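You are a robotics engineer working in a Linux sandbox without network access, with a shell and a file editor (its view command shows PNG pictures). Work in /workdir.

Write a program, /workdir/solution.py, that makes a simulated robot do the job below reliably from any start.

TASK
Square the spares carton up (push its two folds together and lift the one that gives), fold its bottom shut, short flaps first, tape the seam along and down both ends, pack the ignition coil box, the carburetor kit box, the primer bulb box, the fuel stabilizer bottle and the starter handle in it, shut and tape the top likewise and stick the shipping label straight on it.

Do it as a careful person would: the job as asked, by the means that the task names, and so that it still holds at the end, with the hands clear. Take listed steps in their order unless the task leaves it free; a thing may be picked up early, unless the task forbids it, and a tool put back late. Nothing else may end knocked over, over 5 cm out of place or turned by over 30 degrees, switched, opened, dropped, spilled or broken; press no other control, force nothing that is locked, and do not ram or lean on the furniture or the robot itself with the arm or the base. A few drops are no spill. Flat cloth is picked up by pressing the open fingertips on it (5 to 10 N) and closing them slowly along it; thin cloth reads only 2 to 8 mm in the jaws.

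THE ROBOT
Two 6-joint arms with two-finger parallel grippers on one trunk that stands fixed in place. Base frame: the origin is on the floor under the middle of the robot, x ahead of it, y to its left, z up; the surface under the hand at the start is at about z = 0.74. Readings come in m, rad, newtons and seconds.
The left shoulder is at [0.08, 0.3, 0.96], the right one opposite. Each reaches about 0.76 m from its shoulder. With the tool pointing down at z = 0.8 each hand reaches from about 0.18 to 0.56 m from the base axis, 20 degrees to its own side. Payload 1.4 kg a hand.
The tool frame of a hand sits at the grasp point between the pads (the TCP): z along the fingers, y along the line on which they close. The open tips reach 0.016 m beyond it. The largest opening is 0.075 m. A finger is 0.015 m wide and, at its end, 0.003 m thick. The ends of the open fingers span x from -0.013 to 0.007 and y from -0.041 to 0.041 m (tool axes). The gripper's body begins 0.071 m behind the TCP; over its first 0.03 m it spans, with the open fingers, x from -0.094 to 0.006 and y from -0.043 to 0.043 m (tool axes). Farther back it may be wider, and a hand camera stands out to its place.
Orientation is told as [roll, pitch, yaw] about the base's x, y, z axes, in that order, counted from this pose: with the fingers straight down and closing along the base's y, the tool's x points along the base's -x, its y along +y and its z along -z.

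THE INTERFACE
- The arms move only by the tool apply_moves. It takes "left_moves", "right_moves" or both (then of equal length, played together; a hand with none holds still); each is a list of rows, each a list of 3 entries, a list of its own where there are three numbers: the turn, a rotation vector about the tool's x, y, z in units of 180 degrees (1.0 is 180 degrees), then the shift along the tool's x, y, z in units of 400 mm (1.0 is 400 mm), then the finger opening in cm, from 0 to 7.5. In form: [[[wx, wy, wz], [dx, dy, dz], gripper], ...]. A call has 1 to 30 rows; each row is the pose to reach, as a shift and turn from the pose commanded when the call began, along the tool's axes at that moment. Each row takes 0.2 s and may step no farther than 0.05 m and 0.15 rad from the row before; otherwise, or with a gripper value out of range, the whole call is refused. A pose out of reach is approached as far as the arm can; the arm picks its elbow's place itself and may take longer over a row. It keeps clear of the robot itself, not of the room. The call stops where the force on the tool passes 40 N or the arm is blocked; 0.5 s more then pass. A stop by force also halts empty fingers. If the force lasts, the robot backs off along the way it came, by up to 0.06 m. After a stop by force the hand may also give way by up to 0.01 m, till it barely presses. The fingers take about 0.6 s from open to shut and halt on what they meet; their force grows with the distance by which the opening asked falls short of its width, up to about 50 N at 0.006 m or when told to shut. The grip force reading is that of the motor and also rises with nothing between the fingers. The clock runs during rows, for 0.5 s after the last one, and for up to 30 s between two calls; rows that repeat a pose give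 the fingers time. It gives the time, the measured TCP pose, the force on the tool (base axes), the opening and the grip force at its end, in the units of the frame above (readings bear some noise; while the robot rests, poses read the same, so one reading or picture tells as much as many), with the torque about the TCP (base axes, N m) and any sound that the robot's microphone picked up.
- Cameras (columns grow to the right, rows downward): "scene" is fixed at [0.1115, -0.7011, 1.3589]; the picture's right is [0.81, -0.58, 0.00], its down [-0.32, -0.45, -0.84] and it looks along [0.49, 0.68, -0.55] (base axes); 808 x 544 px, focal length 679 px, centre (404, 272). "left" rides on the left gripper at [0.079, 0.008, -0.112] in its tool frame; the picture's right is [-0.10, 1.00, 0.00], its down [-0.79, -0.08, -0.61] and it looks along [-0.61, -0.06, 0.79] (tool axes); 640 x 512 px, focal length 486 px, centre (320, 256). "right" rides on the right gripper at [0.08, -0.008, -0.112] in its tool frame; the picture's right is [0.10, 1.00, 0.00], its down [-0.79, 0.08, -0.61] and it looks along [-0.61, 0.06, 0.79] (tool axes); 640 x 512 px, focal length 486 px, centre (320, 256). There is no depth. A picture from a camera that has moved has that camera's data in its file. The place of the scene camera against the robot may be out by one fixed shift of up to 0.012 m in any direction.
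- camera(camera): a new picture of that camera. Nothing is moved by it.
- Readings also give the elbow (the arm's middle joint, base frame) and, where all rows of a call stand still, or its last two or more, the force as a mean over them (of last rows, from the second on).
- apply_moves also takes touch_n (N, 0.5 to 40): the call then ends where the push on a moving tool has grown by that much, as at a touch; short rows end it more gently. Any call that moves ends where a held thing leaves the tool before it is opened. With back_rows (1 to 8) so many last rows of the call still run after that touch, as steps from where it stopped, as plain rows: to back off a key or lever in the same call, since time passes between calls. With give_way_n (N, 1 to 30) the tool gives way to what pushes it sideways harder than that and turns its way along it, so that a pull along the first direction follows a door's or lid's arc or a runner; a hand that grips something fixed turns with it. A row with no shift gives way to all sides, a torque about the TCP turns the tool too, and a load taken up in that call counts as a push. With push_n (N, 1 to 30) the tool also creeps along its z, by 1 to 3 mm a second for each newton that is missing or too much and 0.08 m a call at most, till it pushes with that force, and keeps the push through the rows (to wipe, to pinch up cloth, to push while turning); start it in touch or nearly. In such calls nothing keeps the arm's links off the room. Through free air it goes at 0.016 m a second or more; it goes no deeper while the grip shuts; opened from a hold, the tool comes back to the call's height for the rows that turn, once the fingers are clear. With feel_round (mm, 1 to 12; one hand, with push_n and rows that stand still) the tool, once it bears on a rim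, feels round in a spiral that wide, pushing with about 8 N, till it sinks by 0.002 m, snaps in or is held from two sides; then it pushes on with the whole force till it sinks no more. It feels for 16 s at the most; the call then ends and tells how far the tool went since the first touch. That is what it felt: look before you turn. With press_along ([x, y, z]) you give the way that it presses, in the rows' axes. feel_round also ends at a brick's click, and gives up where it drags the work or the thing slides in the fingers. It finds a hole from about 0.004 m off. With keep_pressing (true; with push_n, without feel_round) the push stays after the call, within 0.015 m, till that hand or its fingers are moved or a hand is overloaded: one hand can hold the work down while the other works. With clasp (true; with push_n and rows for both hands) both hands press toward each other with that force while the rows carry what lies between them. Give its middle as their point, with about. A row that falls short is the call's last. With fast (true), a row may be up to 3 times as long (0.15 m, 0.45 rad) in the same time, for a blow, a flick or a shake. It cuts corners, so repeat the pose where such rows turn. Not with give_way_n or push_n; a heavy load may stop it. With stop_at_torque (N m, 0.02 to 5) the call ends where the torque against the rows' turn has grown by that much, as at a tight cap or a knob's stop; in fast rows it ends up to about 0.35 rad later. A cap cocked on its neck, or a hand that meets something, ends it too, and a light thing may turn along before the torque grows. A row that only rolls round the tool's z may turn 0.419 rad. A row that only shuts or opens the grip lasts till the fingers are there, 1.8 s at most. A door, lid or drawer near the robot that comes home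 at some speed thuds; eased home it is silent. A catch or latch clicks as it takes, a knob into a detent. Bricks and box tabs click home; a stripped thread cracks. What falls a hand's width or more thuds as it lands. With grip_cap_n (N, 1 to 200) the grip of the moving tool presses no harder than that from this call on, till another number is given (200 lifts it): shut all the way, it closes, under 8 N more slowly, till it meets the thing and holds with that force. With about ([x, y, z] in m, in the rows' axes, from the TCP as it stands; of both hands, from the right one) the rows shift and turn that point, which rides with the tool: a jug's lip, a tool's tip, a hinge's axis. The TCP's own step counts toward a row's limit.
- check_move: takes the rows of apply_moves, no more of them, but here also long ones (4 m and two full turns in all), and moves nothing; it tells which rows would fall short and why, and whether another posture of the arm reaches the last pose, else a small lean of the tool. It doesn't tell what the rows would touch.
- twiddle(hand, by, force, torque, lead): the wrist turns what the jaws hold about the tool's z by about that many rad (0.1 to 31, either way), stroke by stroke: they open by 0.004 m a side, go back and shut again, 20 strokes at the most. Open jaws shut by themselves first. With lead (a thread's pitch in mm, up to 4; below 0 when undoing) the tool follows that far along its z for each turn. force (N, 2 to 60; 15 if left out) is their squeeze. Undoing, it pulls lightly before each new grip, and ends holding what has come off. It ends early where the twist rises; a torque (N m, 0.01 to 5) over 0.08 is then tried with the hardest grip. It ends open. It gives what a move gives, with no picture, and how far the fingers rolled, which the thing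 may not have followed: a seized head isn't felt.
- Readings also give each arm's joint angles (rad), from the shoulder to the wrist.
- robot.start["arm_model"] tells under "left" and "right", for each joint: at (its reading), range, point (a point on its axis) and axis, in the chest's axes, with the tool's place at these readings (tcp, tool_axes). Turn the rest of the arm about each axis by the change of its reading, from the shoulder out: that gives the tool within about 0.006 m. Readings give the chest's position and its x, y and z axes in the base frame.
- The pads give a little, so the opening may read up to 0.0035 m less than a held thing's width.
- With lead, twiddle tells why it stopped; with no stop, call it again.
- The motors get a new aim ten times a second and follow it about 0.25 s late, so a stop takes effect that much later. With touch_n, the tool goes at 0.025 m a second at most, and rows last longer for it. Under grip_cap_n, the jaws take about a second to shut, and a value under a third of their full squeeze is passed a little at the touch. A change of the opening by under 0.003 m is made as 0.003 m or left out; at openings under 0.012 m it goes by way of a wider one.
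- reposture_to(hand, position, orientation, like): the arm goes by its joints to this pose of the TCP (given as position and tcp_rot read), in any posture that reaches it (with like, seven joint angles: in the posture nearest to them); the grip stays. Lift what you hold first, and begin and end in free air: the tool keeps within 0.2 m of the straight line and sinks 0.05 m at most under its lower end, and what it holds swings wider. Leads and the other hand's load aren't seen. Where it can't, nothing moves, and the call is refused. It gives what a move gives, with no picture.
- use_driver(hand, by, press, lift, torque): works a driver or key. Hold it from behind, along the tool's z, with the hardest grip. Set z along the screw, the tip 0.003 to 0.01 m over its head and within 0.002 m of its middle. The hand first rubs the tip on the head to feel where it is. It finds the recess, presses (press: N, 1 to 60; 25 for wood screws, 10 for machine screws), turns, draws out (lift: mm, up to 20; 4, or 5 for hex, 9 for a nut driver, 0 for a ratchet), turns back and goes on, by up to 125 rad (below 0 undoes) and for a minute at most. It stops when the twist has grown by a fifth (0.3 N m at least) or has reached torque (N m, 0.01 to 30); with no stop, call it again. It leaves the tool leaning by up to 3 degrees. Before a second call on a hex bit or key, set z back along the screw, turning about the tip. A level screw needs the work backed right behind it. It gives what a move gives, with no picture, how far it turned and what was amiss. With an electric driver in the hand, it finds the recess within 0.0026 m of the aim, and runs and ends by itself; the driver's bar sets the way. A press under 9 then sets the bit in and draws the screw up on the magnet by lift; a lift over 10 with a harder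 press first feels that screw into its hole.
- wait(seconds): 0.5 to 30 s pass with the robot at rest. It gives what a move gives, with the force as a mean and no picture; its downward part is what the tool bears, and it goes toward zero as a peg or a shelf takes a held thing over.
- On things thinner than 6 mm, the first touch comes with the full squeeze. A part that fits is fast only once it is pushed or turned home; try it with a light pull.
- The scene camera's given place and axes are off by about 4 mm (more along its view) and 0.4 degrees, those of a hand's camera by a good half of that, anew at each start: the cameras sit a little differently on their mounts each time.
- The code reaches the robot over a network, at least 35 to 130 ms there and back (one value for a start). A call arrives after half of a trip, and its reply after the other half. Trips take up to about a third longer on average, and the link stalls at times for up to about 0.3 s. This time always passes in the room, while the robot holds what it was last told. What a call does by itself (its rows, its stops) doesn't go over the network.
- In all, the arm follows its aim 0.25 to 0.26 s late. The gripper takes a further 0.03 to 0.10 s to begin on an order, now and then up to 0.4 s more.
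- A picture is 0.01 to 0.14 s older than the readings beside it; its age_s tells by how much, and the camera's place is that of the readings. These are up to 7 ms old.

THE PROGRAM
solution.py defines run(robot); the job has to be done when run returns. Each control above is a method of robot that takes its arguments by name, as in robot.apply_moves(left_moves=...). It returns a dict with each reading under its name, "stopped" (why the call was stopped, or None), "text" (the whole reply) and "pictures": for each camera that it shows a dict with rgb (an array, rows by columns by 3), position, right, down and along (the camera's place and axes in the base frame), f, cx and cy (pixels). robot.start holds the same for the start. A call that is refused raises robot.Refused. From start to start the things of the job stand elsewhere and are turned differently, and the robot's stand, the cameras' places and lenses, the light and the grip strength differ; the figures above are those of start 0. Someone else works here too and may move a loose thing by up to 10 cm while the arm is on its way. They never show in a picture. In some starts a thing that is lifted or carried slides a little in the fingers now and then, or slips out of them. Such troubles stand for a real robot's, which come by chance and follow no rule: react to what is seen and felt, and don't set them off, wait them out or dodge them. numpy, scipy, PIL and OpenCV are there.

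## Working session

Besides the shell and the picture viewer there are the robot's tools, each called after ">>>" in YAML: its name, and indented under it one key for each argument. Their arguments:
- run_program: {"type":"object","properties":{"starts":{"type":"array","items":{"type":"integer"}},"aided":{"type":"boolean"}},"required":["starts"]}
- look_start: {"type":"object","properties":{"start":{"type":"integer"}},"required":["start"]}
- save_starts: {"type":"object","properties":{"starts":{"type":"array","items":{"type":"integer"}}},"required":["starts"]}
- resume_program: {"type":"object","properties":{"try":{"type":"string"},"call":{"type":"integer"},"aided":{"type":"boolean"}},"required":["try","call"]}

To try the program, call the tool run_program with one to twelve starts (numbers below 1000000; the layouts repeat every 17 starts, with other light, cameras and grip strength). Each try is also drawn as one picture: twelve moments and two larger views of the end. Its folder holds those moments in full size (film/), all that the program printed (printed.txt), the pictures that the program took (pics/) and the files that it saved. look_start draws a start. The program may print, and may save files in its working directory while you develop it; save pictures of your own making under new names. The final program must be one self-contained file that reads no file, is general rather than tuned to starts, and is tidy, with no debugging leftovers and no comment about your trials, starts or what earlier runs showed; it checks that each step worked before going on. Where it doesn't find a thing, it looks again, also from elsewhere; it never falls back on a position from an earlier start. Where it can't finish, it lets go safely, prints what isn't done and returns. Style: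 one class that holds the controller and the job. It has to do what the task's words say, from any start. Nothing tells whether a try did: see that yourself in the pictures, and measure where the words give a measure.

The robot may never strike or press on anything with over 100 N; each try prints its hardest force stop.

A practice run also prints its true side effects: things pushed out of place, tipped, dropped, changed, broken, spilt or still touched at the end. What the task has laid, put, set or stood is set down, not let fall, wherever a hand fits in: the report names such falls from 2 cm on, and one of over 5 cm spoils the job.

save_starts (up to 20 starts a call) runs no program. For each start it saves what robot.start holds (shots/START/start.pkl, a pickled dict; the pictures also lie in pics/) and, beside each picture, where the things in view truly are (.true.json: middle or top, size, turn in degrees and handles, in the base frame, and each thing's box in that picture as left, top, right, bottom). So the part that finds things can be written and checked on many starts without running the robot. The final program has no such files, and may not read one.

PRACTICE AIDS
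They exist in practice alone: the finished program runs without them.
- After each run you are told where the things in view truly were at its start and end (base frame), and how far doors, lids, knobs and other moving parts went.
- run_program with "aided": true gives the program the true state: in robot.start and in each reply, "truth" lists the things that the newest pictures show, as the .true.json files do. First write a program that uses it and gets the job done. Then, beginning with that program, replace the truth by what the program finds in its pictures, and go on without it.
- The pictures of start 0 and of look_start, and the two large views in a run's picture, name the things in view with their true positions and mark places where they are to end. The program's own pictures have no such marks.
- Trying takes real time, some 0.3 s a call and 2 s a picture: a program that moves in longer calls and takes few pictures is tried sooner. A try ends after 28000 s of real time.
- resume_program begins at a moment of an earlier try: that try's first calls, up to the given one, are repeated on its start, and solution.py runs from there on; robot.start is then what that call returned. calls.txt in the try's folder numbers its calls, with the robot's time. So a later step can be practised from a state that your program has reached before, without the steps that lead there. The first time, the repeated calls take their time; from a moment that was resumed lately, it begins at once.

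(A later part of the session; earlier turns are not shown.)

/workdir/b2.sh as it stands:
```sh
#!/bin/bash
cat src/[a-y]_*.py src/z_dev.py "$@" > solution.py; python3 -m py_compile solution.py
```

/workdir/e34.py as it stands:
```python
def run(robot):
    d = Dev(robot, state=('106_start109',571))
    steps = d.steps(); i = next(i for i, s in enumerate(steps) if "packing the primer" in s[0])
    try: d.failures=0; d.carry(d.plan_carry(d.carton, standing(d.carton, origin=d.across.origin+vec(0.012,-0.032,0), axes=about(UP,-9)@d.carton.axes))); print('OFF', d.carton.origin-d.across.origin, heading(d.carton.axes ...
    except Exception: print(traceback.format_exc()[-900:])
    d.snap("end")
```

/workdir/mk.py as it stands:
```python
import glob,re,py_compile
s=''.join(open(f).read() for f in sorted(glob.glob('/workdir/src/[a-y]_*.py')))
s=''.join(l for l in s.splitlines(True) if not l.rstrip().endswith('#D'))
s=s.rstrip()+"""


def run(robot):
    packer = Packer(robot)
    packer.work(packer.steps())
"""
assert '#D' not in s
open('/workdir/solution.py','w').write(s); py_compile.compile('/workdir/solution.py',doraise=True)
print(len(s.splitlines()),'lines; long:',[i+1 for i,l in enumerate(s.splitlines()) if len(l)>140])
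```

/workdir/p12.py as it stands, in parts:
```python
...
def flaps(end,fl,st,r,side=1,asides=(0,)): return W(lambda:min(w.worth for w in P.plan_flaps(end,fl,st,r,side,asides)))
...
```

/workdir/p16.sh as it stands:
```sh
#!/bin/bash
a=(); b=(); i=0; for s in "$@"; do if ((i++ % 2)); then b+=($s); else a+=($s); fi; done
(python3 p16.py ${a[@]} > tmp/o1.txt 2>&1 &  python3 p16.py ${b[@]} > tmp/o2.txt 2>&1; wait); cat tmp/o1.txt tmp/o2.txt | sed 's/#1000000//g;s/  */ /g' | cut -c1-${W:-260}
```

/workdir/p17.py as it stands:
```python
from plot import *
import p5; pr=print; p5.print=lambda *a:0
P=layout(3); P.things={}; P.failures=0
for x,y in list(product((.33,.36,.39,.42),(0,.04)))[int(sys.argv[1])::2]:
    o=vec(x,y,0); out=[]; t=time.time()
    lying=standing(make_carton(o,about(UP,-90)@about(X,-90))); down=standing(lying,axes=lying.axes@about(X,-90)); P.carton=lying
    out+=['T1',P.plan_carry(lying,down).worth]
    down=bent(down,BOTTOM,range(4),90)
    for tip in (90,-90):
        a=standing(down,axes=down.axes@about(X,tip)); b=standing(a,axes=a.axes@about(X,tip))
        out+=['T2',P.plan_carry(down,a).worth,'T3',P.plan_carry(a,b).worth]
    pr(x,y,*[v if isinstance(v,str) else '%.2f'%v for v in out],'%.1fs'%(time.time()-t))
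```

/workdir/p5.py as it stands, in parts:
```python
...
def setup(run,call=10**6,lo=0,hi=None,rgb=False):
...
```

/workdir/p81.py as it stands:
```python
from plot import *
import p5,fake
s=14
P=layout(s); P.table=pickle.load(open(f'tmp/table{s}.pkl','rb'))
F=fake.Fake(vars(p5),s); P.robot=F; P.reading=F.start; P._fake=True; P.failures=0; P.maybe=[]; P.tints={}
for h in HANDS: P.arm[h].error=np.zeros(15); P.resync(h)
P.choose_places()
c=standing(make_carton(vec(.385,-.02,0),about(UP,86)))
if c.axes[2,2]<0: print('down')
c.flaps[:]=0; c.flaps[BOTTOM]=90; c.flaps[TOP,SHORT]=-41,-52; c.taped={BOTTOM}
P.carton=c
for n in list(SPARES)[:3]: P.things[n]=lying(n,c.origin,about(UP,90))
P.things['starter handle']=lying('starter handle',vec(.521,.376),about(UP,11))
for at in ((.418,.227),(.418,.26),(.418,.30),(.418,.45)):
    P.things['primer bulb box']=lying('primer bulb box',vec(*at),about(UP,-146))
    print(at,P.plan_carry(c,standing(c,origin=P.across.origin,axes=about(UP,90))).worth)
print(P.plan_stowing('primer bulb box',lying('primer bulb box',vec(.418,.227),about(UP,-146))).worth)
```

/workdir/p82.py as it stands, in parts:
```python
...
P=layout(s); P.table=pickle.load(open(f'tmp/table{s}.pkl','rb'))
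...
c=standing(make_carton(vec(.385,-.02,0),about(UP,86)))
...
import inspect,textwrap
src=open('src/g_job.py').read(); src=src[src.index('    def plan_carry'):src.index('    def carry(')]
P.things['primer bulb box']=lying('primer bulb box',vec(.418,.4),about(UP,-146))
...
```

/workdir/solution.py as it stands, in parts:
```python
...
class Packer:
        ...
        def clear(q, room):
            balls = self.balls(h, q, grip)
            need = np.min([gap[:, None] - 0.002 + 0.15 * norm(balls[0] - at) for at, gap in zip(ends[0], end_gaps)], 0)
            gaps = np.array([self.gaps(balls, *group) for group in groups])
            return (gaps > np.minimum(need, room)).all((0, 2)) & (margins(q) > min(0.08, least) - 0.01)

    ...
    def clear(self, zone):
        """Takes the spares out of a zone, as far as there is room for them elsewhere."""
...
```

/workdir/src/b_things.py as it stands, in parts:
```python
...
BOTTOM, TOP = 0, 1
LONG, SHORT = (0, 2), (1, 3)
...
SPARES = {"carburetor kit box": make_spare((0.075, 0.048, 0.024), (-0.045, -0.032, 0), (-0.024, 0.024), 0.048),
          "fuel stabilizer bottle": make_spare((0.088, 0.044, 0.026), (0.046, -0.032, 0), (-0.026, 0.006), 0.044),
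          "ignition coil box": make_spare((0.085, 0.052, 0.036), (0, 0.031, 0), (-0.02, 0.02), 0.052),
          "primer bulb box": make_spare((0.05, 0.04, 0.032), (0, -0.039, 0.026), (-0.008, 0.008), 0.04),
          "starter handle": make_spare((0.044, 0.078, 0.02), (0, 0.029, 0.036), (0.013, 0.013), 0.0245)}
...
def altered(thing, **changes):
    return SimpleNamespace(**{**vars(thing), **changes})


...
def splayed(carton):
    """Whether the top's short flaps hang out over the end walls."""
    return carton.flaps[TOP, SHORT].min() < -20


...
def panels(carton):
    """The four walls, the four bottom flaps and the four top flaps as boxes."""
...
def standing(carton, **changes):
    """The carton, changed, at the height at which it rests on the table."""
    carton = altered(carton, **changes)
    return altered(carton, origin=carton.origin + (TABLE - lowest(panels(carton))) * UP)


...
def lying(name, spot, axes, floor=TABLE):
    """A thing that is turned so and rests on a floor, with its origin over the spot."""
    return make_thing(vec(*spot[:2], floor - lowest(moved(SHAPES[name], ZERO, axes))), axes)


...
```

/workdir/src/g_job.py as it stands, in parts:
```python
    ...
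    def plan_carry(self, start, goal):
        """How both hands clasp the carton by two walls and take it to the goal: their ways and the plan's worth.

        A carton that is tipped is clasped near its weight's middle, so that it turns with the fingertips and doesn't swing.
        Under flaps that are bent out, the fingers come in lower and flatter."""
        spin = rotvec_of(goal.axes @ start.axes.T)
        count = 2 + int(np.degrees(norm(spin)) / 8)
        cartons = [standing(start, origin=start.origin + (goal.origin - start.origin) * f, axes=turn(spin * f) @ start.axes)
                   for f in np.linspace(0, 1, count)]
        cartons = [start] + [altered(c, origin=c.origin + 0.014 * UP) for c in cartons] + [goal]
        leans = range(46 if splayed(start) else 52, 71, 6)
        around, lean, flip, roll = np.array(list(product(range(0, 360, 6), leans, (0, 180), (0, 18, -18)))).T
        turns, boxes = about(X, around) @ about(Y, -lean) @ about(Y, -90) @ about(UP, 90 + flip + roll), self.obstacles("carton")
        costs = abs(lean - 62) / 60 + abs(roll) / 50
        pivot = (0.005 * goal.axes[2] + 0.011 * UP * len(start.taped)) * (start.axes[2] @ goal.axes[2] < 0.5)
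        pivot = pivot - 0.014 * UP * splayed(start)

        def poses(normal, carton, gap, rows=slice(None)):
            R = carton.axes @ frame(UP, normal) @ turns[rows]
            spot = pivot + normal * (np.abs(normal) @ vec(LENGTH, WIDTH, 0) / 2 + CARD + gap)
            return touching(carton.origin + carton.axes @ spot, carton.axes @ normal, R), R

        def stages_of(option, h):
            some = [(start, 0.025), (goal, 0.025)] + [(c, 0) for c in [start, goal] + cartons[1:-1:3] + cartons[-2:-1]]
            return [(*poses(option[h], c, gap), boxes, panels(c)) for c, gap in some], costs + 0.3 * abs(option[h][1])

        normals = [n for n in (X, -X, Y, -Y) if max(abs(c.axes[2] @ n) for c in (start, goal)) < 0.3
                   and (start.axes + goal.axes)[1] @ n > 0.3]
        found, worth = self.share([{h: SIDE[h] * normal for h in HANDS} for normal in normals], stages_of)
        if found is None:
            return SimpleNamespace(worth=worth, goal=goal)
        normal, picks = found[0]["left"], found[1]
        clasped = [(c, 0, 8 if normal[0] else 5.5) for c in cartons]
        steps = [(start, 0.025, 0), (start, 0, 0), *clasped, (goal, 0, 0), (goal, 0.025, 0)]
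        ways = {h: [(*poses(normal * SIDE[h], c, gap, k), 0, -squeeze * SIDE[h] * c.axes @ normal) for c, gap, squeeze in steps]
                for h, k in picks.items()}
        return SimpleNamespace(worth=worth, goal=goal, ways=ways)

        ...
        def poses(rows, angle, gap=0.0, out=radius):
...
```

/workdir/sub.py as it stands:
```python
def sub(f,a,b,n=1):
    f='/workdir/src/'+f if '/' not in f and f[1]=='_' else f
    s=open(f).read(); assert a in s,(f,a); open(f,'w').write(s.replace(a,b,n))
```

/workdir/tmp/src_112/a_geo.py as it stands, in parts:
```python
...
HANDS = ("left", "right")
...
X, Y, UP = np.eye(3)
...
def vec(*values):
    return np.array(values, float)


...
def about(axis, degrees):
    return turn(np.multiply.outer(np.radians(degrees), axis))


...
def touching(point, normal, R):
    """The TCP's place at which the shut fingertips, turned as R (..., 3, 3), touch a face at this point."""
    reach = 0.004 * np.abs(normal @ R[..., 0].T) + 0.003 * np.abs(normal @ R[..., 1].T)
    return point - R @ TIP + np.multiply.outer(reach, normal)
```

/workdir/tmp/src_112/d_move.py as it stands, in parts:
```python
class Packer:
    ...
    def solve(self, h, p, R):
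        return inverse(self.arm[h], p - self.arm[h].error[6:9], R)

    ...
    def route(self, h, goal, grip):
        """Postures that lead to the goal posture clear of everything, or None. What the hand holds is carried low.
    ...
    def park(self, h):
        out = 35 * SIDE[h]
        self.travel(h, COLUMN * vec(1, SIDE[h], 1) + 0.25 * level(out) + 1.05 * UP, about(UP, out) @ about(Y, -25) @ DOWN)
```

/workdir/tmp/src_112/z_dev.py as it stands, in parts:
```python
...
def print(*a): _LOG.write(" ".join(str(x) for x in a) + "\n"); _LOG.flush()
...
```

>>> resume_program:
  try: "106_start109"
  call: 571
  aided: true

```text
start 109: the program ran to its end; ended at 952 s after 5 calls; force stops 0; side effects: none; picture: runs/113_start109/film.png
truly, at the start (base frame, m): spares carton middle [0.425, 0.12, 0.742], turned -67.0 degrees; ignition coil box middle [0.522, 0.35, 0.758], turned -41.0 degrees; spares carton inside top [0.387, 0.103, 0.818], turned -67.0 degrees; carburetor kit box middle [0.628, 0.495, 0.752], turned -71.0 degrees; primer bulb box middle [0.259, 0.448, 0.756], turned -3.0 degrees; fuel stabilizer bottle middle [0.606, 0.164, 0.753], turned 30.0 degrees; starter handle middle [0.284, 0.272, 0.75], turned 120.0 degrees; shipping label middle [0.538, -0.285, 0.815], turned -128.0 degrees; spares carton front bottom flap middle [0.346, 0.086, 0.742], turned to 0.0 degrees (shut 90.0, open 0.0); spares carton left bottom flap middle [0.338, 0.115, 0.748], turned to 0.0 degrees (shut 90.0, open 0.0); spares carton back bottom flap middle [0.404, -0.052, 0.751], turned to 0.0 degrees (shut 90.0, open 0.0); spares carton left wall middle [0.414, 0.147, 0.748], turned to 2.0 degrees (shut 90.0, open 0.0); spares carton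 back wall middle [0.484, -0.018, 0.751], turned to 178.0 degrees (shut 90.0, open 0.0); spares carton left top flap middle [0.49, 0.18, 0.748], turned to 0.0 degrees (shut 90.0, open 0.0); red tape gun middle [0.336, -0.32, 0.769], turned 102.0 degrees; spares carton front top flap middle [0.505, 0.153, 0.742], turned to 0.0 degrees (shut 90.0, open 0.0)
truly, at the end (base frame, m): spares carton middle [0.467, -0.005, 0.79], turned -90.0 degrees; ignition coil box middle [0.358, -0.005, 0.766], turned -90.0 degrees; carburetor kit box middle [0.421, -0.05, 0.76], turned 94.0 degrees; primer bulb box middle [0.259, 0.448, 0.756], turned -3.0 degrees; fuel stabilizer bottle middle [0.419, 0.042, 0.761], turned -85.0 degrees; starter handle middle [0.39, 0.441, 0.75], turned 114.0 degrees; shipping label middle [0.538, -0.285, 0.815], turned -128.0 degrees; spares carton left wall middle [0.39, 0.102, 0.79], turned to 89.6 degrees (shut 90.0, open 0.0); spares carton left top flap middle [0.39, 0.128, 0.862], turned to -43.6 degrees (shut 90.0, open 0.0); spares carton left bottom flap middle [0.391, 0.063, 0.746], turned to 90.3 degrees (shut 90.0, open 0.0); spares carton back bottom flap middle [0.352, -0.006, 0.742], turned to 90.4 degrees (shut 90.0, open 0.0); spares carton front bottom flap middle [0.429, -0.005, 0.742], turned to 90.4 degrees (shut 90.0, open 0.0); spares carton back wall middle [0.313, -0.005, 0.79], turned to 90.4 degrees (shut 90.0, open 0.0); spares carton back top flap middle [0.314, -0.005, 0.876], turned to 0.6 degrees (shut 90.0, open 0.0); spares carton front top flap middle [0.466, -0.005, 0.876], turned to 1.0 degrees (shut 90.0, open 0.0); spares carton right bottom flap middle [0.39, -0.074, 0.746], turned to 90.6 degrees (shut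 90.0, open 0.0)
truly, parts that move: spares carton front bottom flap turns from 90 (shut) to 0 (open) degrees: 0 at the start, 0 to 90.8 on the way, 90.4 at the end; spares carton left bottom flap turns from 90 (shut) to 0 (open) degrees: 0 at the start, 0 to 157.4 on the way, 90.3 at the end; spares carton back bottom flap turns from 90 (shut) to 0 (open) degrees: 0 at the start, 0 to 90.7 on the way, 90.4 at the end; spares carton left wall turns from 90 (shut) to 0 (open) degrees: 2 at the start, 2 to 135 on the way, 89.6 at the end; spares carton back wall turns from 90 (shut) to 0 (open) degrees: 178 at the start, 45 to 178 on the way, 90.4 at the end; spares carton left top flap turns from 90 (shut) to 0 (open) degrees: 0 at the start, -77.8 to 1.5 on the way, -43.6 at the end; spares carton front top flap turns from 90 (shut) to 0 (open) degrees: 0 at the start, 0 to 3.9 on the way, 1 at the end; spares carton back top flap turns from 90 (shut) to 0 (open) degrees: 0 at the start, -1.7 to 1 on the way, 0.6 at the end
```

```bash
cd /workdir; cat runs/113_start109/log.txt | cut -c1-220; cat tmp/all16.txt
```

```text
   carry [ 0.402 -0.032] -99 [-0.  0.  1.] -0.47
Traceback (most recent call last):
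  File "solution.py", line 2611, in run
    try: d.failures=0; d.carry(d.plan_carry(d.carton, standing(d.carton, origin=d.across.origin+vec(0.012,-0.032,0), axes=about(UP,-9)@d.carton.axes))); print('OFF', d.carton.origin-d.across.origin, heading(d.carton.axes
                       ~~~~~~~^^^^^^^^^^^^^^^^^^^^^^^^^^^^^^^^^^^^^^^^^^^^^^^^^^^^^^^^^^^^^^^^^^^^^^^^^^^^^^^^^^^^^^^^^^^^^^^^^^^^^^^^^^^^^^^^^^^^^^^^^
  File "solution.py", line 1880, in carry
    self.reach(plan.ways)
    ~~~~~~~~~~^^^^^^^^^^^
  File "solution.py", line 1087, in reach
    self.travel(h, *ways[h][0][:3])
    ~~~~~~~~~~~^^^^^^^^^^^^^^^^^^^^
  File "solution.py", line 1077, in travel
    raise RuntimeError(f"the {h} hand found no free way")
RuntimeError: the right hand found no free way

== end #576 at [ 0.39  -0.005  0.79 ] x -90.2 z [-0.  0.  1.] skew 90 bot [90 ? 90 90] top [1 ? 0 -43]
12 t 885.2 cpu 42
15 t 1090.0 cpu 46
0 t 904.3 cpu 43
2 t 889.3 cpu 47
4 t 916.6 cpu 51
6 t 890.9 cpu 50
8 t 910.4 cpu 46
11 t 885.0 cpu 44
16 t 844.6 cpu 41
14 t 977.0 cpu 37
10 t 917.2 cpu 43
1 t 899.0 cpu 42
3 t 892.5 cpu 39
5 t 924.6 cpu 50
7 t 910.9 cpu 50
9 t 897.6 cpu 41
13 t 901.7 cpu 46
```

```bash
cd /workdir && python3 - <<'E'
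from sub import sub
f='src/g_job.py'
sub(f,'''        leans = range(46 if splayed(start) else 52, 71, 6)
''','''        leans, away, under = (range(46, 71, 6), 0.065, 0.014) if splayed(start) else (range(52, 71, 6), 0.025, 0)
''')
sub(f,'''        pivot = (0.005 * goal.axes[2] + 0.011 * UP * len(start.taped)) * (start.axes[2] @ goal.axes[2] < 0.5)
        pivot = pivot - 0.014 * UP * splayed(start)
''','''        pivot = (0.005 * goal.axes[2] + 0.011 * UP * len(start.taped)) * (start.axes[2] @ goal.axes[2] < 0.5) - under * UP
''')
sub(f,"some = [(start, 0.025), (goal, 0.025)]","some = [(start, away), (goal, away)]")
sub(f,"steps = [(start, 0.025, 0), (start, 0, 0), *clasped, (goal, 0, 0), (goal, 0.025, 0)]","steps = [(start, away, 0), (start, 0, 0), *clasped, (goal, 0, 0), (goal, away, 0)]")
s=open('p81.py').read()
s=s[:s.index("for at in")]+'''
p5.print=lambda *a:0
P.things['primer bulb box']=lying('primer bulb box',vec(.418,.3),about(UP,-146))
for h in HANDS: P.park(h)
for dx,dy,a in ((0,-.045,-4),(.03,.04,10),(-.03,.06,-10),(.05,-.07,15),(-.05,0,0)):
    out=[]
    for fl in ((-41,-52),(-44,-44)):
        c.flaps[TOP,SHORT]=fl; P.carton=c2=standing(c,origin=P.across.origin+vec(dx,dy,0),axes=about(UP,90+a))
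        for n in list(SPARES)[:3]: P.things[n]=lying(n,c2.origin,about(UP,90))
        plan=P.plan_carry(c2,standing(c,origin=P.across.origin,axes=about(UP,90)))
        out.append(round(float(plan.worth),2))
        if plan.worth>-9: out.append([(P.route(h,P.solve(h,*w[0][:2])[0][0],0) is not None, w[0][1][:,2].round(1).tolist()) for h,w in plan.ways.items()])
    print(dx,dy,a,out)
'''
open('p82.py','w').write(s)
E
timeout 500 python3 p82.py
```

```text
   places [0.39  0.    0.863] [ 0.42  -0.02   0.863] 143.99999999999997
0 -0.045 -4 [-inf, -0.46, [(True, [0.4, 0.7, -0.6]), (True, [-0.4, -0.7, -0.6])]]
0.03 0.04 10 [-inf, -0.2, [(True, [-0.3, 0.6, -0.7]), (True, [-0.2, -0.7, -0.6])]]
-0.03 0.06 -10 [-inf, -0.14, [(True, [-0.3, 0.7, -0.6]), (True, [-0.4, -0.6, -0.7])]]
0.05 -0.07 15 [-inf, -0.46, [(True, [0.2, 0.8, -0.6]), (True, [-0.2, -0.8, -0.6])]]
-0.05 0 0 [-inf, -0.44, [(True, [0.4, 0.7, -0.6]), (True, [-0.3, -0.7, -0.7])]]
```

```bash
cd /workdir && python3 - <<'E'
from sub import sub
f='src/g_job.py'
sub(f,'''            return [(*poses(option[h], c, gap), boxes, panels(c)) for c, gap in some], costs + 0.3 * abs(option[h][1])
''','''            return [(*poses(option[h], c, gap), boxes, panels(c if gap else altered(c, flaps=np.maximum(c.flaps, -35))))
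                    for c, gap in some], costs + 0.3 * abs(option[h][1])
''')
sub(f,"Under flaps that are bent out, the fingers come in lower and flatter.","Under flaps that are bent out, the fingers come in lower and flatter, and may lift them a little.")
E
timeout 500 python3 p82.py && ./b2.sh e34.py
```

```text
   places [0.39  0.    0.863] [ 0.42  -0.02   0.863] 143.99999999999997
0 -0.045 -4 [-0.11, [(True, [0.0, 0.7, -0.7]), (True, [-0.4, -0.7, -0.6])], -0.11, [(True, [0.0, 0.7, -0.7]), (True, [-0.4, -0.7, -0.6])]]
0.03 0.04 10 [0.24, [(True, [0.2, 0.7, -0.6]), (True, [-0.2, -0.7, -0.7])], 0.24, [(True, [0.2, 0.7, -0.6]), (True, [-0.2, -0.7, -0.7])]]
-0.03 0.06 -10 [0.19, [(True, [0.0, 0.7, -0.7]), (True, [-0.3, -0.6, -0.7])], 0.19, [(True, [0.0, 0.7, -0.7]), (True, [-0.3, -0.6, -0.7])]]
0.05 -0.07 15 [0.14, [(True, [0.2, 0.8, -0.6]), (True, [-0.2, -0.8, -0.6])], 0.14, [(True, [0.2, 0.8, -0.6]), (True, [-0.2, -0.8, -0.6])]]
-0.05 0 0 [0.19, [(True, [-0.1, 0.7, -0.7]), (True, [-0.2, -0.7, -0.7])], 0.19, [(True, [-0.1, 0.7, -0.7]), (True, [-0.2, -0.7, -0.7])]]
```

>>> resume_program:
  try: "106_start109"
  call: 571
  aided: true

```text
start 109: the program ran to its end; ended at 936 s after 1 calls; force stops 0; side effects: none; picture: runs/114_start109/film.png
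truly, at the start (base frame, m): spares carton middle [0.425, 0.12, 0.742], turned -67.0 degrees; ignition coil box middle [0.522, 0.35, 0.758], turned -41.0 degrees; spares carton inside top [0.387, 0.103, 0.818], turned -67.0 degrees; carburetor kit box middle [0.628, 0.495, 0.752], turned -71.0 degrees; primer bulb box middle [0.259, 0.448, 0.756], turned -3.0 degrees; fuel stabilizer bottle middle [0.606, 0.164, 0.753], turned 30.0 degrees; starter handle middle [0.284, 0.272, 0.75], turned 120.0 degrees; shipping label middle [0.538, -0.285, 0.815], turned -128.0 degrees; spares carton front bottom flap middle [0.346, 0.086, 0.742], turned to 0.0 degrees (shut 90.0, open 0.0); spares carton left bottom flap middle [0.338, 0.115, 0.748], turned to 0.0 degrees (shut 90.0, open 0.0); spares carton back bottom flap middle [0.404, -0.052, 0.751], turned to 0.0 degrees (shut 90.0, open 0.0); spares carton left wall middle [0.414, 0.147, 0.748], turned to 2.0 degrees (shut 90.0, open 0.0); spares carton back wall middle [0.484, -0.018, 0.751], turned to 178.0 degrees (shut 90.0, open 0.0); spares carton left top flap middle [0.49, 0.18, 0.748], turned to 0.0 degrees (shut 90.0, open 0.0); red tape gun middle [0.336, -0.32, 0.769], turned 102.0 degrees; spares carton front top flap middle [0.505, 0.153, 0.742], turned to 0.0 degrees (shut 90.0, open 0.0)
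truly, at the end (base frame, m): spares carton middle [0.467, -0.005, 0.79], turned -90.0 degrees; ignition coil box middle [0.358, -0.005, 0.766], turned -90.0 degrees; spares carton inside top [0.39, -0.005, 0.748], turned -90.0 degrees; carburetor kit box middle [0.421, -0.05, 0.76], turned 94.0 degrees; primer bulb box middle [0.259, 0.448, 0.756], turned -3.0 degrees; fuel stabilizer bottle middle [0.419, 0.042, 0.761], turned -85.0 degrees; starter handle middle [0.39, 0.441, 0.75], turned 114.0 degrees; shipping label middle [0.538, -0.285, 0.815], turned -128.0 degrees; spares carton left top flap middle [0.39, 0.128, 0.862], turned to -43.6 degrees (shut 90.0, open 0.0); spares carton right top flap middle [0.39, -0.139, 0.861], turned to -44.9 degrees (shut 90.0, open 0.0); spares carton back top flap middle [0.314, -0.005, 0.876], turned to 0.6 degrees (shut 90.0, open 0.0); spares carton front top flap middle [0.466, -0.005, 0.876], turned to 1.0 degrees (shut 90.0, open 0.0); spares carton left wall middle [0.39, 0.102, 0.79], turned to 89.6 degrees (shut 90.0, open 0.0); spares carton right wall middle [0.39, -0.112, 0.79], turned to 89.6 degrees (shut 90.0, open 0.0); spares carton back wall middle [0.313, -0.005, 0.79], turned to 90.4 degrees (shut 90.0, open 0.0); red tape gun middle [0.335, -0.315, 0.769], turned 102.0 degrees
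truly, parts that move: spares carton front bottom flap turns from 90 (shut) to 0 (open) degrees: 0 at the start, 0 to 0 on the way, 0 at the end; spares carton left bottom flap turns from 90 (shut) to 0 (open) degrees: 0 at the start, 0 to 0 on the way, 0 at the end; spares carton back bottom flap turns from 90 (shut) to 0 (open) degrees: 0 at the start, 0 to 0 on the way, 0 at the end; spares carton left wall turns from 90 (shut) to 0 (open) degrees: 2 at the start, 2 to 89.6 on the way, 89.6 at the end; spares carton back wall turns from 90 (shut) to 0 (open) degrees: 178 at the start, 90.4 to 178 on the way, 90.4 at the end; spares carton left top flap turns from 90 (shut) to 0 (open) degrees: 0 at the start, -43.6 to 0 on the way, -43.6 at the end; spares carton front top flap turns from 90 (shut) to 0 (open) degrees: 0 at the start, 0 to 1 on the way, 1 at the end; spares carton right top flap turns from 90 (shut) to 0 (open) degrees: -44.9 at the start, -44.9 to -44.9 on the way, -44.9 at the end
```

```bash
cd /workdir; grep -v "sweep" runs/114_start109/log.txt | cut -c1-200 | head -70
```

```text
   carry [ 0.402 -0.032] -99 [-0.  0.  1.] -inf
Traceback (most recent call last):
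  File "solution.py", line 2611, in run
    try: d.failures=0; d.carry(d.plan_carry(d.carton, standing(d.carton, origin=d.across.origin+vec(0.012,-0.032,0), axes=about(UP,-9)@d.carton.axes))); print('OFF', d.carton.origin-d.across.origin, h
                       ~~~~~~~^^^^^^^^^^^^^^^^^^^^^^^^^^^^^^^^^^^^^^^^^^^^^^^^^^^^^^^^^^^^^^^^^^^^^^^^^^^^^^^^^^^^^^^^^^^^^^^^^^^^^^^^^^^^^^^^^^^^^^^^^
  File "solution.py", line 1880, in carry
    self.reach(plan.ways)
               ^^^^^^^^^
AttributeError: 'types.SimpleNamespace' object has no attribute 'ways'

== end #572 at [ 0.39  -0.005  0.79 ] x -90.1 z [ 0. -0.  1.] skew 90 bot [? ? ? ?] top [1 -44 0 -43]
```

```bash
cd /workdir && python3 - <<'E'
from sub import sub
f='src/g_job.py'
sub(f,"leans, away, under = (range(46, 71, 6), 0.065, 0.014) if splayed(start) else (range(52, 71, 6), 0.025, 0)",
      "leans, backing, under = (range(46, 71, 6), 3, 0.014) if splayed(start) else (range(52, 71, 6), 0, 0)")
sub(f,"(start, away), (goal, away)","(start, 0.025), (goal, 0.025)")
sub(f,"(start, away, 0)","(start, 0.025, 0)")
sub(f,"(goal, away, 0)","(goal, 0.025, 0)")
sub(f,"return touching(carton.origin + carton.axes @ spot, carton.axes @ normal, R), R","return touching(carton.origin + carton.axes @ spot, carton.axes @ normal, R) - backing * gap * R[..., 2], R")
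E
cat > p84.py <<'E'
from p5 import *
import p5
P,_=setup('106_start109',571,hi=-1); P.failures=0
for dx,dy,a in ((.012,-.032,-9),(0,.035,-9),(.02,.03,9)):
    plan=P.plan_carry(P.carton, standing(P.carton, origin=P.across.origin+vec(dx,dy,0), axes=about(UP,a)@P.carton.axes))
    print(dx,dy,a,plan.worth, plan.worth>-9 and [(P.route(h,P.solve(h,*w[0][:2])[0][0],0) is not None, w[0][1][:,2].round(1).tolist()) for h,w in plan.ways.items()])
E
(timeout 500 python3 p82.py > tmp/o1.txt & python3 p84.py; wait); cat tmp/o1.txt
```

```text
0.012 -0.032 -9 -0.10166262155440214 [(True, [-0.0, -0.7, -0.7]), (True, [-0.3, 0.7, -0.7])]
0 0.035 -9 0.2849569550301011 [(True, [0.4, -0.7, -0.6]), (True, [-0.2, 0.7, -0.7])]
0.02 0.03 9 0.18383010104371944 [(True, [-0.1, 0.7, -0.7]), (True, [-0.3, -0.7, -0.7])]
   places [0.39  0.    0.863] [ 0.42  -0.02   0.863] 143.99999999999997
0 -0.045 -4 [0.24, [(True, [0.4, 0.7, -0.6]), (True, [-0.3, -0.7, -0.7])], 0.24, [(True, [0.4, 0.7, -0.6]), (True, [-0.3, -0.7, -0.7])]]
0.03 0.04 10 [0.28, [(True, [0.3, 0.8, -0.6]), (True, [-0.2, -0.7, -0.7])], 0.28, [(True, [0.3, 0.8, -0.6]), (True, [-0.2, -0.7, -0.7])]]
-0.03 0.06 -10 [0.29, [(True, [0.3, -0.8, -0.6]), (True, [-0.2, 0.7, -0.7])], 0.29, [(True, [0.3, -0.8, -0.6]), (True, [-0.2, 0.7, -0.7])]]
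0.05 -0.07 15 [0.24, [(True, [0.2, 0.8, -0.6]), (True, [-0.1, -0.7, -0.7])], 0.24, [(True, [0.2, 0.8, -0.6]), (True, [-0.1, -0.7, -0.7])]]
-0.05 0 0 [0.55, [(True, [-0.3, 0.7, -0.7]), (True, [-0.3, -0.7, -0.7])], 0.55, [(True, [-0.3, 0.7, -0.7]), (True, [-0.3, -0.7, -0.7])]]
```

```bash
cd /workdir && ./b2.sh e34.py && echo built
```

```text
built
```

>>> resume_program:
  try: "106_start109"
  call: 571
  aided: true

```text
start 109: the program ran to its end; ended at 1123 s after 126 calls; force stops 0; side effects: none; picture: runs/115_start109/film.png
truly, at the start (base frame, m): spares carton middle [0.425, 0.12, 0.742], turned -67.0 degrees; ignition coil box middle [0.522, 0.35, 0.758], turned -41.0 degrees; spares carton inside top [0.387, 0.103, 0.818], turned -67.0 degrees; carburetor kit box middle [0.628, 0.495, 0.752], turned -71.0 degrees; primer bulb box middle [0.259, 0.448, 0.756], turned -3.0 degrees; fuel stabilizer bottle middle [0.606, 0.164, 0.753], turned 30.0 degrees; starter handle middle [0.284, 0.272, 0.75], turned 120.0 degrees; shipping label middle [0.538, -0.285, 0.815], turned -128.0 degrees; spares carton front bottom flap middle [0.346, 0.086, 0.742], turned to 0.0 degrees (shut 90.0, open 0.0); spares carton left bottom flap middle [0.338, 0.115, 0.748], turned to 0.0 degrees (shut 90.0, open 0.0); spares carton back bottom flap middle [0.404, -0.052, 0.751], turned to 0.0 degrees (shut 90.0, open 0.0); spares carton left wall middle [0.414, 0.147, 0.748], turned to 2.0 degrees (shut 90.0, open 0.0); spares carton back wall middle [0.484, -0.018, 0.751], turned to 178.0 degrees (shut 90.0, open 0.0); spares carton left top flap middle [0.49, 0.18, 0.748], turned to 0.0 degrees (shut 90.0, open 0.0); red tape gun middle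 [0.336, -0.32, 0.769], turned 102.0 degrees; spares carton front top flap middle [0.505, 0.153, 0.742], turned to 0.0 degrees (shut 90.0, open 0.0)
truly, at the end (base frame, m): spares carton middle [0.481, -0.052, 0.79], turned -100.0 degrees; carburetor kit box middle [0.428, -0.089, 0.759], turned 84.0 degrees; primer bulb box middle [0.442, -0.047, 0.788], turned -102.0 degrees; shipping label middle [0.538, -0.285, 0.815], turned -128.0 degrees; red tape gun middle [0.335, -0.315, 0.769], turned 102.0 degrees; spares carton right wall middle [0.386, -0.144, 0.79], turned to 89.6 degrees (shut 90.0, open 0.0); spares carton right top flap middle [0.393, -0.106, 0.836], turned to 87.5 degrees (shut 90.0, open 0.0); label feeder middle [0.558, -0.301, 0.777], turned -128.0 degrees
truly, parts that move: spares carton front bottom flap turns from 90 (shut) to 0 (open) degrees: 0 at the start, 0 to 90.4 on the way, 90.3 at the end; spares carton left bottom flap turns from 90 (shut) to 0 (open) degrees: 0 at the start, 0 to 90.3 on the way, 90 at the end; spares carton back bottom flap turns from 90 (shut) to 0 (open) degrees: 0 at the start, 0 to 90.3 on the way, 90.3 at the end; spares carton left wall turns from 90 (shut) to 0 (open) degrees: 2 at the start, 2 to 89.6 on the way, 89.6 at the end; spares carton back wall turns from 90 (shut) to 0 (open) degrees: 178 at the start, 90.4 to 178 on the way, 90.4 at the end; spares carton left top flap turns from 90 (shut) to 0 (open) degrees: 0 at the start, -43.6 to 142 on the way, 85.8 at the end; spares carton front top flap turns from 90 (shut) to 0 (open) degrees: 0 at the start, 0 to 1 on the way, 0.9 at the end; spares carton right top flap turns from 90 (shut) to 0 (open) degrees: -44.9 at the start, -44.9 to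 144.7 on the way, 87.5 at the end
```

```bash
cd /workdir; grep -v "sweep" runs/115_start109/log.txt | cut -c1-180 | head -60
```

```text
   carry [ 0.402 -0.032] -99 [-0.  0.  1.] -0.1
   find carton #584 -1 -1 -0 mm 1.8 deg sk 89/90 0.79 295 | -1 -1 -0 mm 1.8 deg sk 89/90 0.79 290
   find tape gu #584 -3 7 mm -0.3 deg 0.50 68 | -26 4 mm -33.3 deg 0.30 103
OFF [ 0.0129 -0.033  -0.0732] -99.4148418983205
   move plan primer  left 180.0 180.0 10.0 0.0 -17.0 7.0 0.66
   approach primer  -5 3 mm -0.1 deg -> -7 4 mm -0.1 deg dz 10 1.0 62 [np.float64(0.7), np.float64(1.0)]
   grip primer  0.0389 12.5
   held primer  #593 [ 0.0073 -0.0015 -0.3822] 1.0
   held primer  #595 [ 0.0055 -0.0017 -0.1961] 0.25
  #608 t=995.4 l pt [ 0.439 -0.032  0.797] e [ 0.6 -0.1  2.3] deg [-0.3 -0.1  0.1] F [0.3, -0.7, 2.9] w 0.0389 12.4
  #609 t=996.4 l pt [ 0.439 -0.032  0.797] e [ 0.6 -0.1  2.3] deg [-0.3 -0.1  0.1] F [-0.4, -0.5, 2.0] w 0.0389 12.3
== packed #614 at [ 0.405 -0.038  0.79 ] x -100.1 z [ 0. -0.  1.] skew 90 bot [90 ? ? ?] top [1 -43 0 -34]
  #614 t=1000.1 l pt [ 0.441 -0.03   0.89 ] e [ 2.4  1.7 -4.5] deg [0.3 0.4 0.2] F [0.0, 0.8, -1.7] w 0.049 0.2
  #614 t=1000.1 r pt [ 0.271 -0.45   1.039] e [-1.4 -0.9  2.4] deg [-0.4 -0.1  0.1] F [0.3, -0.3, 1.3] w 0.0 40.4
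   find carton #619 -4 6 -0 mm 0.7 deg sk 90/90 0.81 305
MARK packing the primer bulb box call 619 t 1005.1 cpu 7
   move plan starter left 180.0 180.0 -15.0 0.013 10.0 0.0 0.71
   approach starter -9 5 mm -0.1 deg -> -6 4 mm -0.3 deg dz 1 0.88 59 [np.float64(0.71), np.float64(0.77)]
   grip starter 0.0281 10.6
   held starter #629 [0.0011 0.0013 0.8953] 1.0
   held starter #631 [ 0.0056  0.     -7.2668] 0.91
  #643 t=1036.5 l pt [ 0.373 -0.035  0.795] e [0.1 0.6 1.3] deg [0.2 0.  0. ] F [0.1, -0.5, -0.2] w 0.0281 9.7
  #644 t=1037.5 l pt [ 0.374 -0.039  0.794] e [ 2.  -1.9  0.3] deg [ 0.  -0.1 -0.1] F [-0.6, 1.7, -0.4] w 0.0281 9.5
== packed #649 at [ 0.406 -0.038  0.79 ] x -100.1 z [0. 0. 1.] skew 90 bot [90 90 90 ?] top [1 -43 0 -34]
  #649 t=1041.3 l pt [ 0.372 -0.035  0.883] e [ 0.   1.4 -0.8] deg [ 0.4  0.2 -0. ] F [-0.1, 1.0, -0.5] w 0.0339 0.1
  #649 t=1041.3 r pt [ 0.271 -0.45   1.041] e [-1.4 -1.   4.5] deg [-0.3 -0.6 -0.8] F [-0.8, -0.2, -0.5] w 0.0 40.8
   find carton #654 -3 7 -0 mm 0.9 deg sk 90/90 0.78 317 | -2 6 -0 mm 0.8 deg sk 90/90 0.77 320
MARK packing the starter handle call 654 t 1047.7 cpu 10
   plans [0.71, 0.82]
== bent #668 at [ 0.405 -0.039  0.79 ] x -100.3 z [-0.  0.  1.] skew 90 bot [? 90 ? ?] top [1 90 0 97]
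  #668 t=1065.2 l pt [0.409 0.02  0.832] e [-2.4  0.9 -3.7] deg [0.4 0.2 0.1] F [-0.3, 0.9, 3.2] w 0.0 28.1
  #668 t=1065.2 r pt [ 0.395 -0.082  0.835] e [-0.4  0.7 -1.1] deg [ 0.3 -0.2 -0.1] F [1.1, 1.2, 4.6] w 0.0 39.8
   find carton #675 -2 5 -0 mm 2.1 deg sk 91/90 0.70 325 | -2 5 -0 mm 2.1 deg sk 91/90 0.70 325
   plans [0.6, 0.57]
== bent #687 at [ 0.405 -0.039  0.79 ] x -100.3 z [-0.  0.  1.] skew 90 bot [? 89 ? ?] top [0 144 0 142]
  #687 t=1097.1 l pt [0.394 0.043 0.797] e [-0.4 -1.9  2.6] deg [-0.5  0.2 -0.4] F [-0.1, -3.4, 3.5] w 0.0 28.2
  #687 t=1097.1 r pt [ 0.37  -0.104  0.801] e [-4.5 -8.2 -3.3] deg [-1.6  0.6 -0.6] F [0.2, 2.2, 1.6] w 0.0 39.7
   find carton #694 -2 6 -0 mm 1.8 deg sk 90/90 0.81 301 | -2 6 -0 mm 1.8 deg sk 90/90 0.80 301
MARK folding the top's short flaps call 694 t 1116.7 cpu 21
== end #697 at [ 0.405 -0.039  0.79 ] x -100.4 z [-0.  0.  1.] skew 90 bot [? ? ? ?] top [? 87 ? ?]
```

```bash
cd /workdir && python3 mk.py && python3 lint.py 130; cp solution.py tmp/final_116.py; rm -rf tmp/src_116; cp -r src tmp/src_116
(timeout 500 ./p16.sh 12 14; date)
```

```text
2452 lines; long: []
12 t 885.2 cpu 57
14 t 977.0 cpu 51
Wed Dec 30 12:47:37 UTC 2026
```

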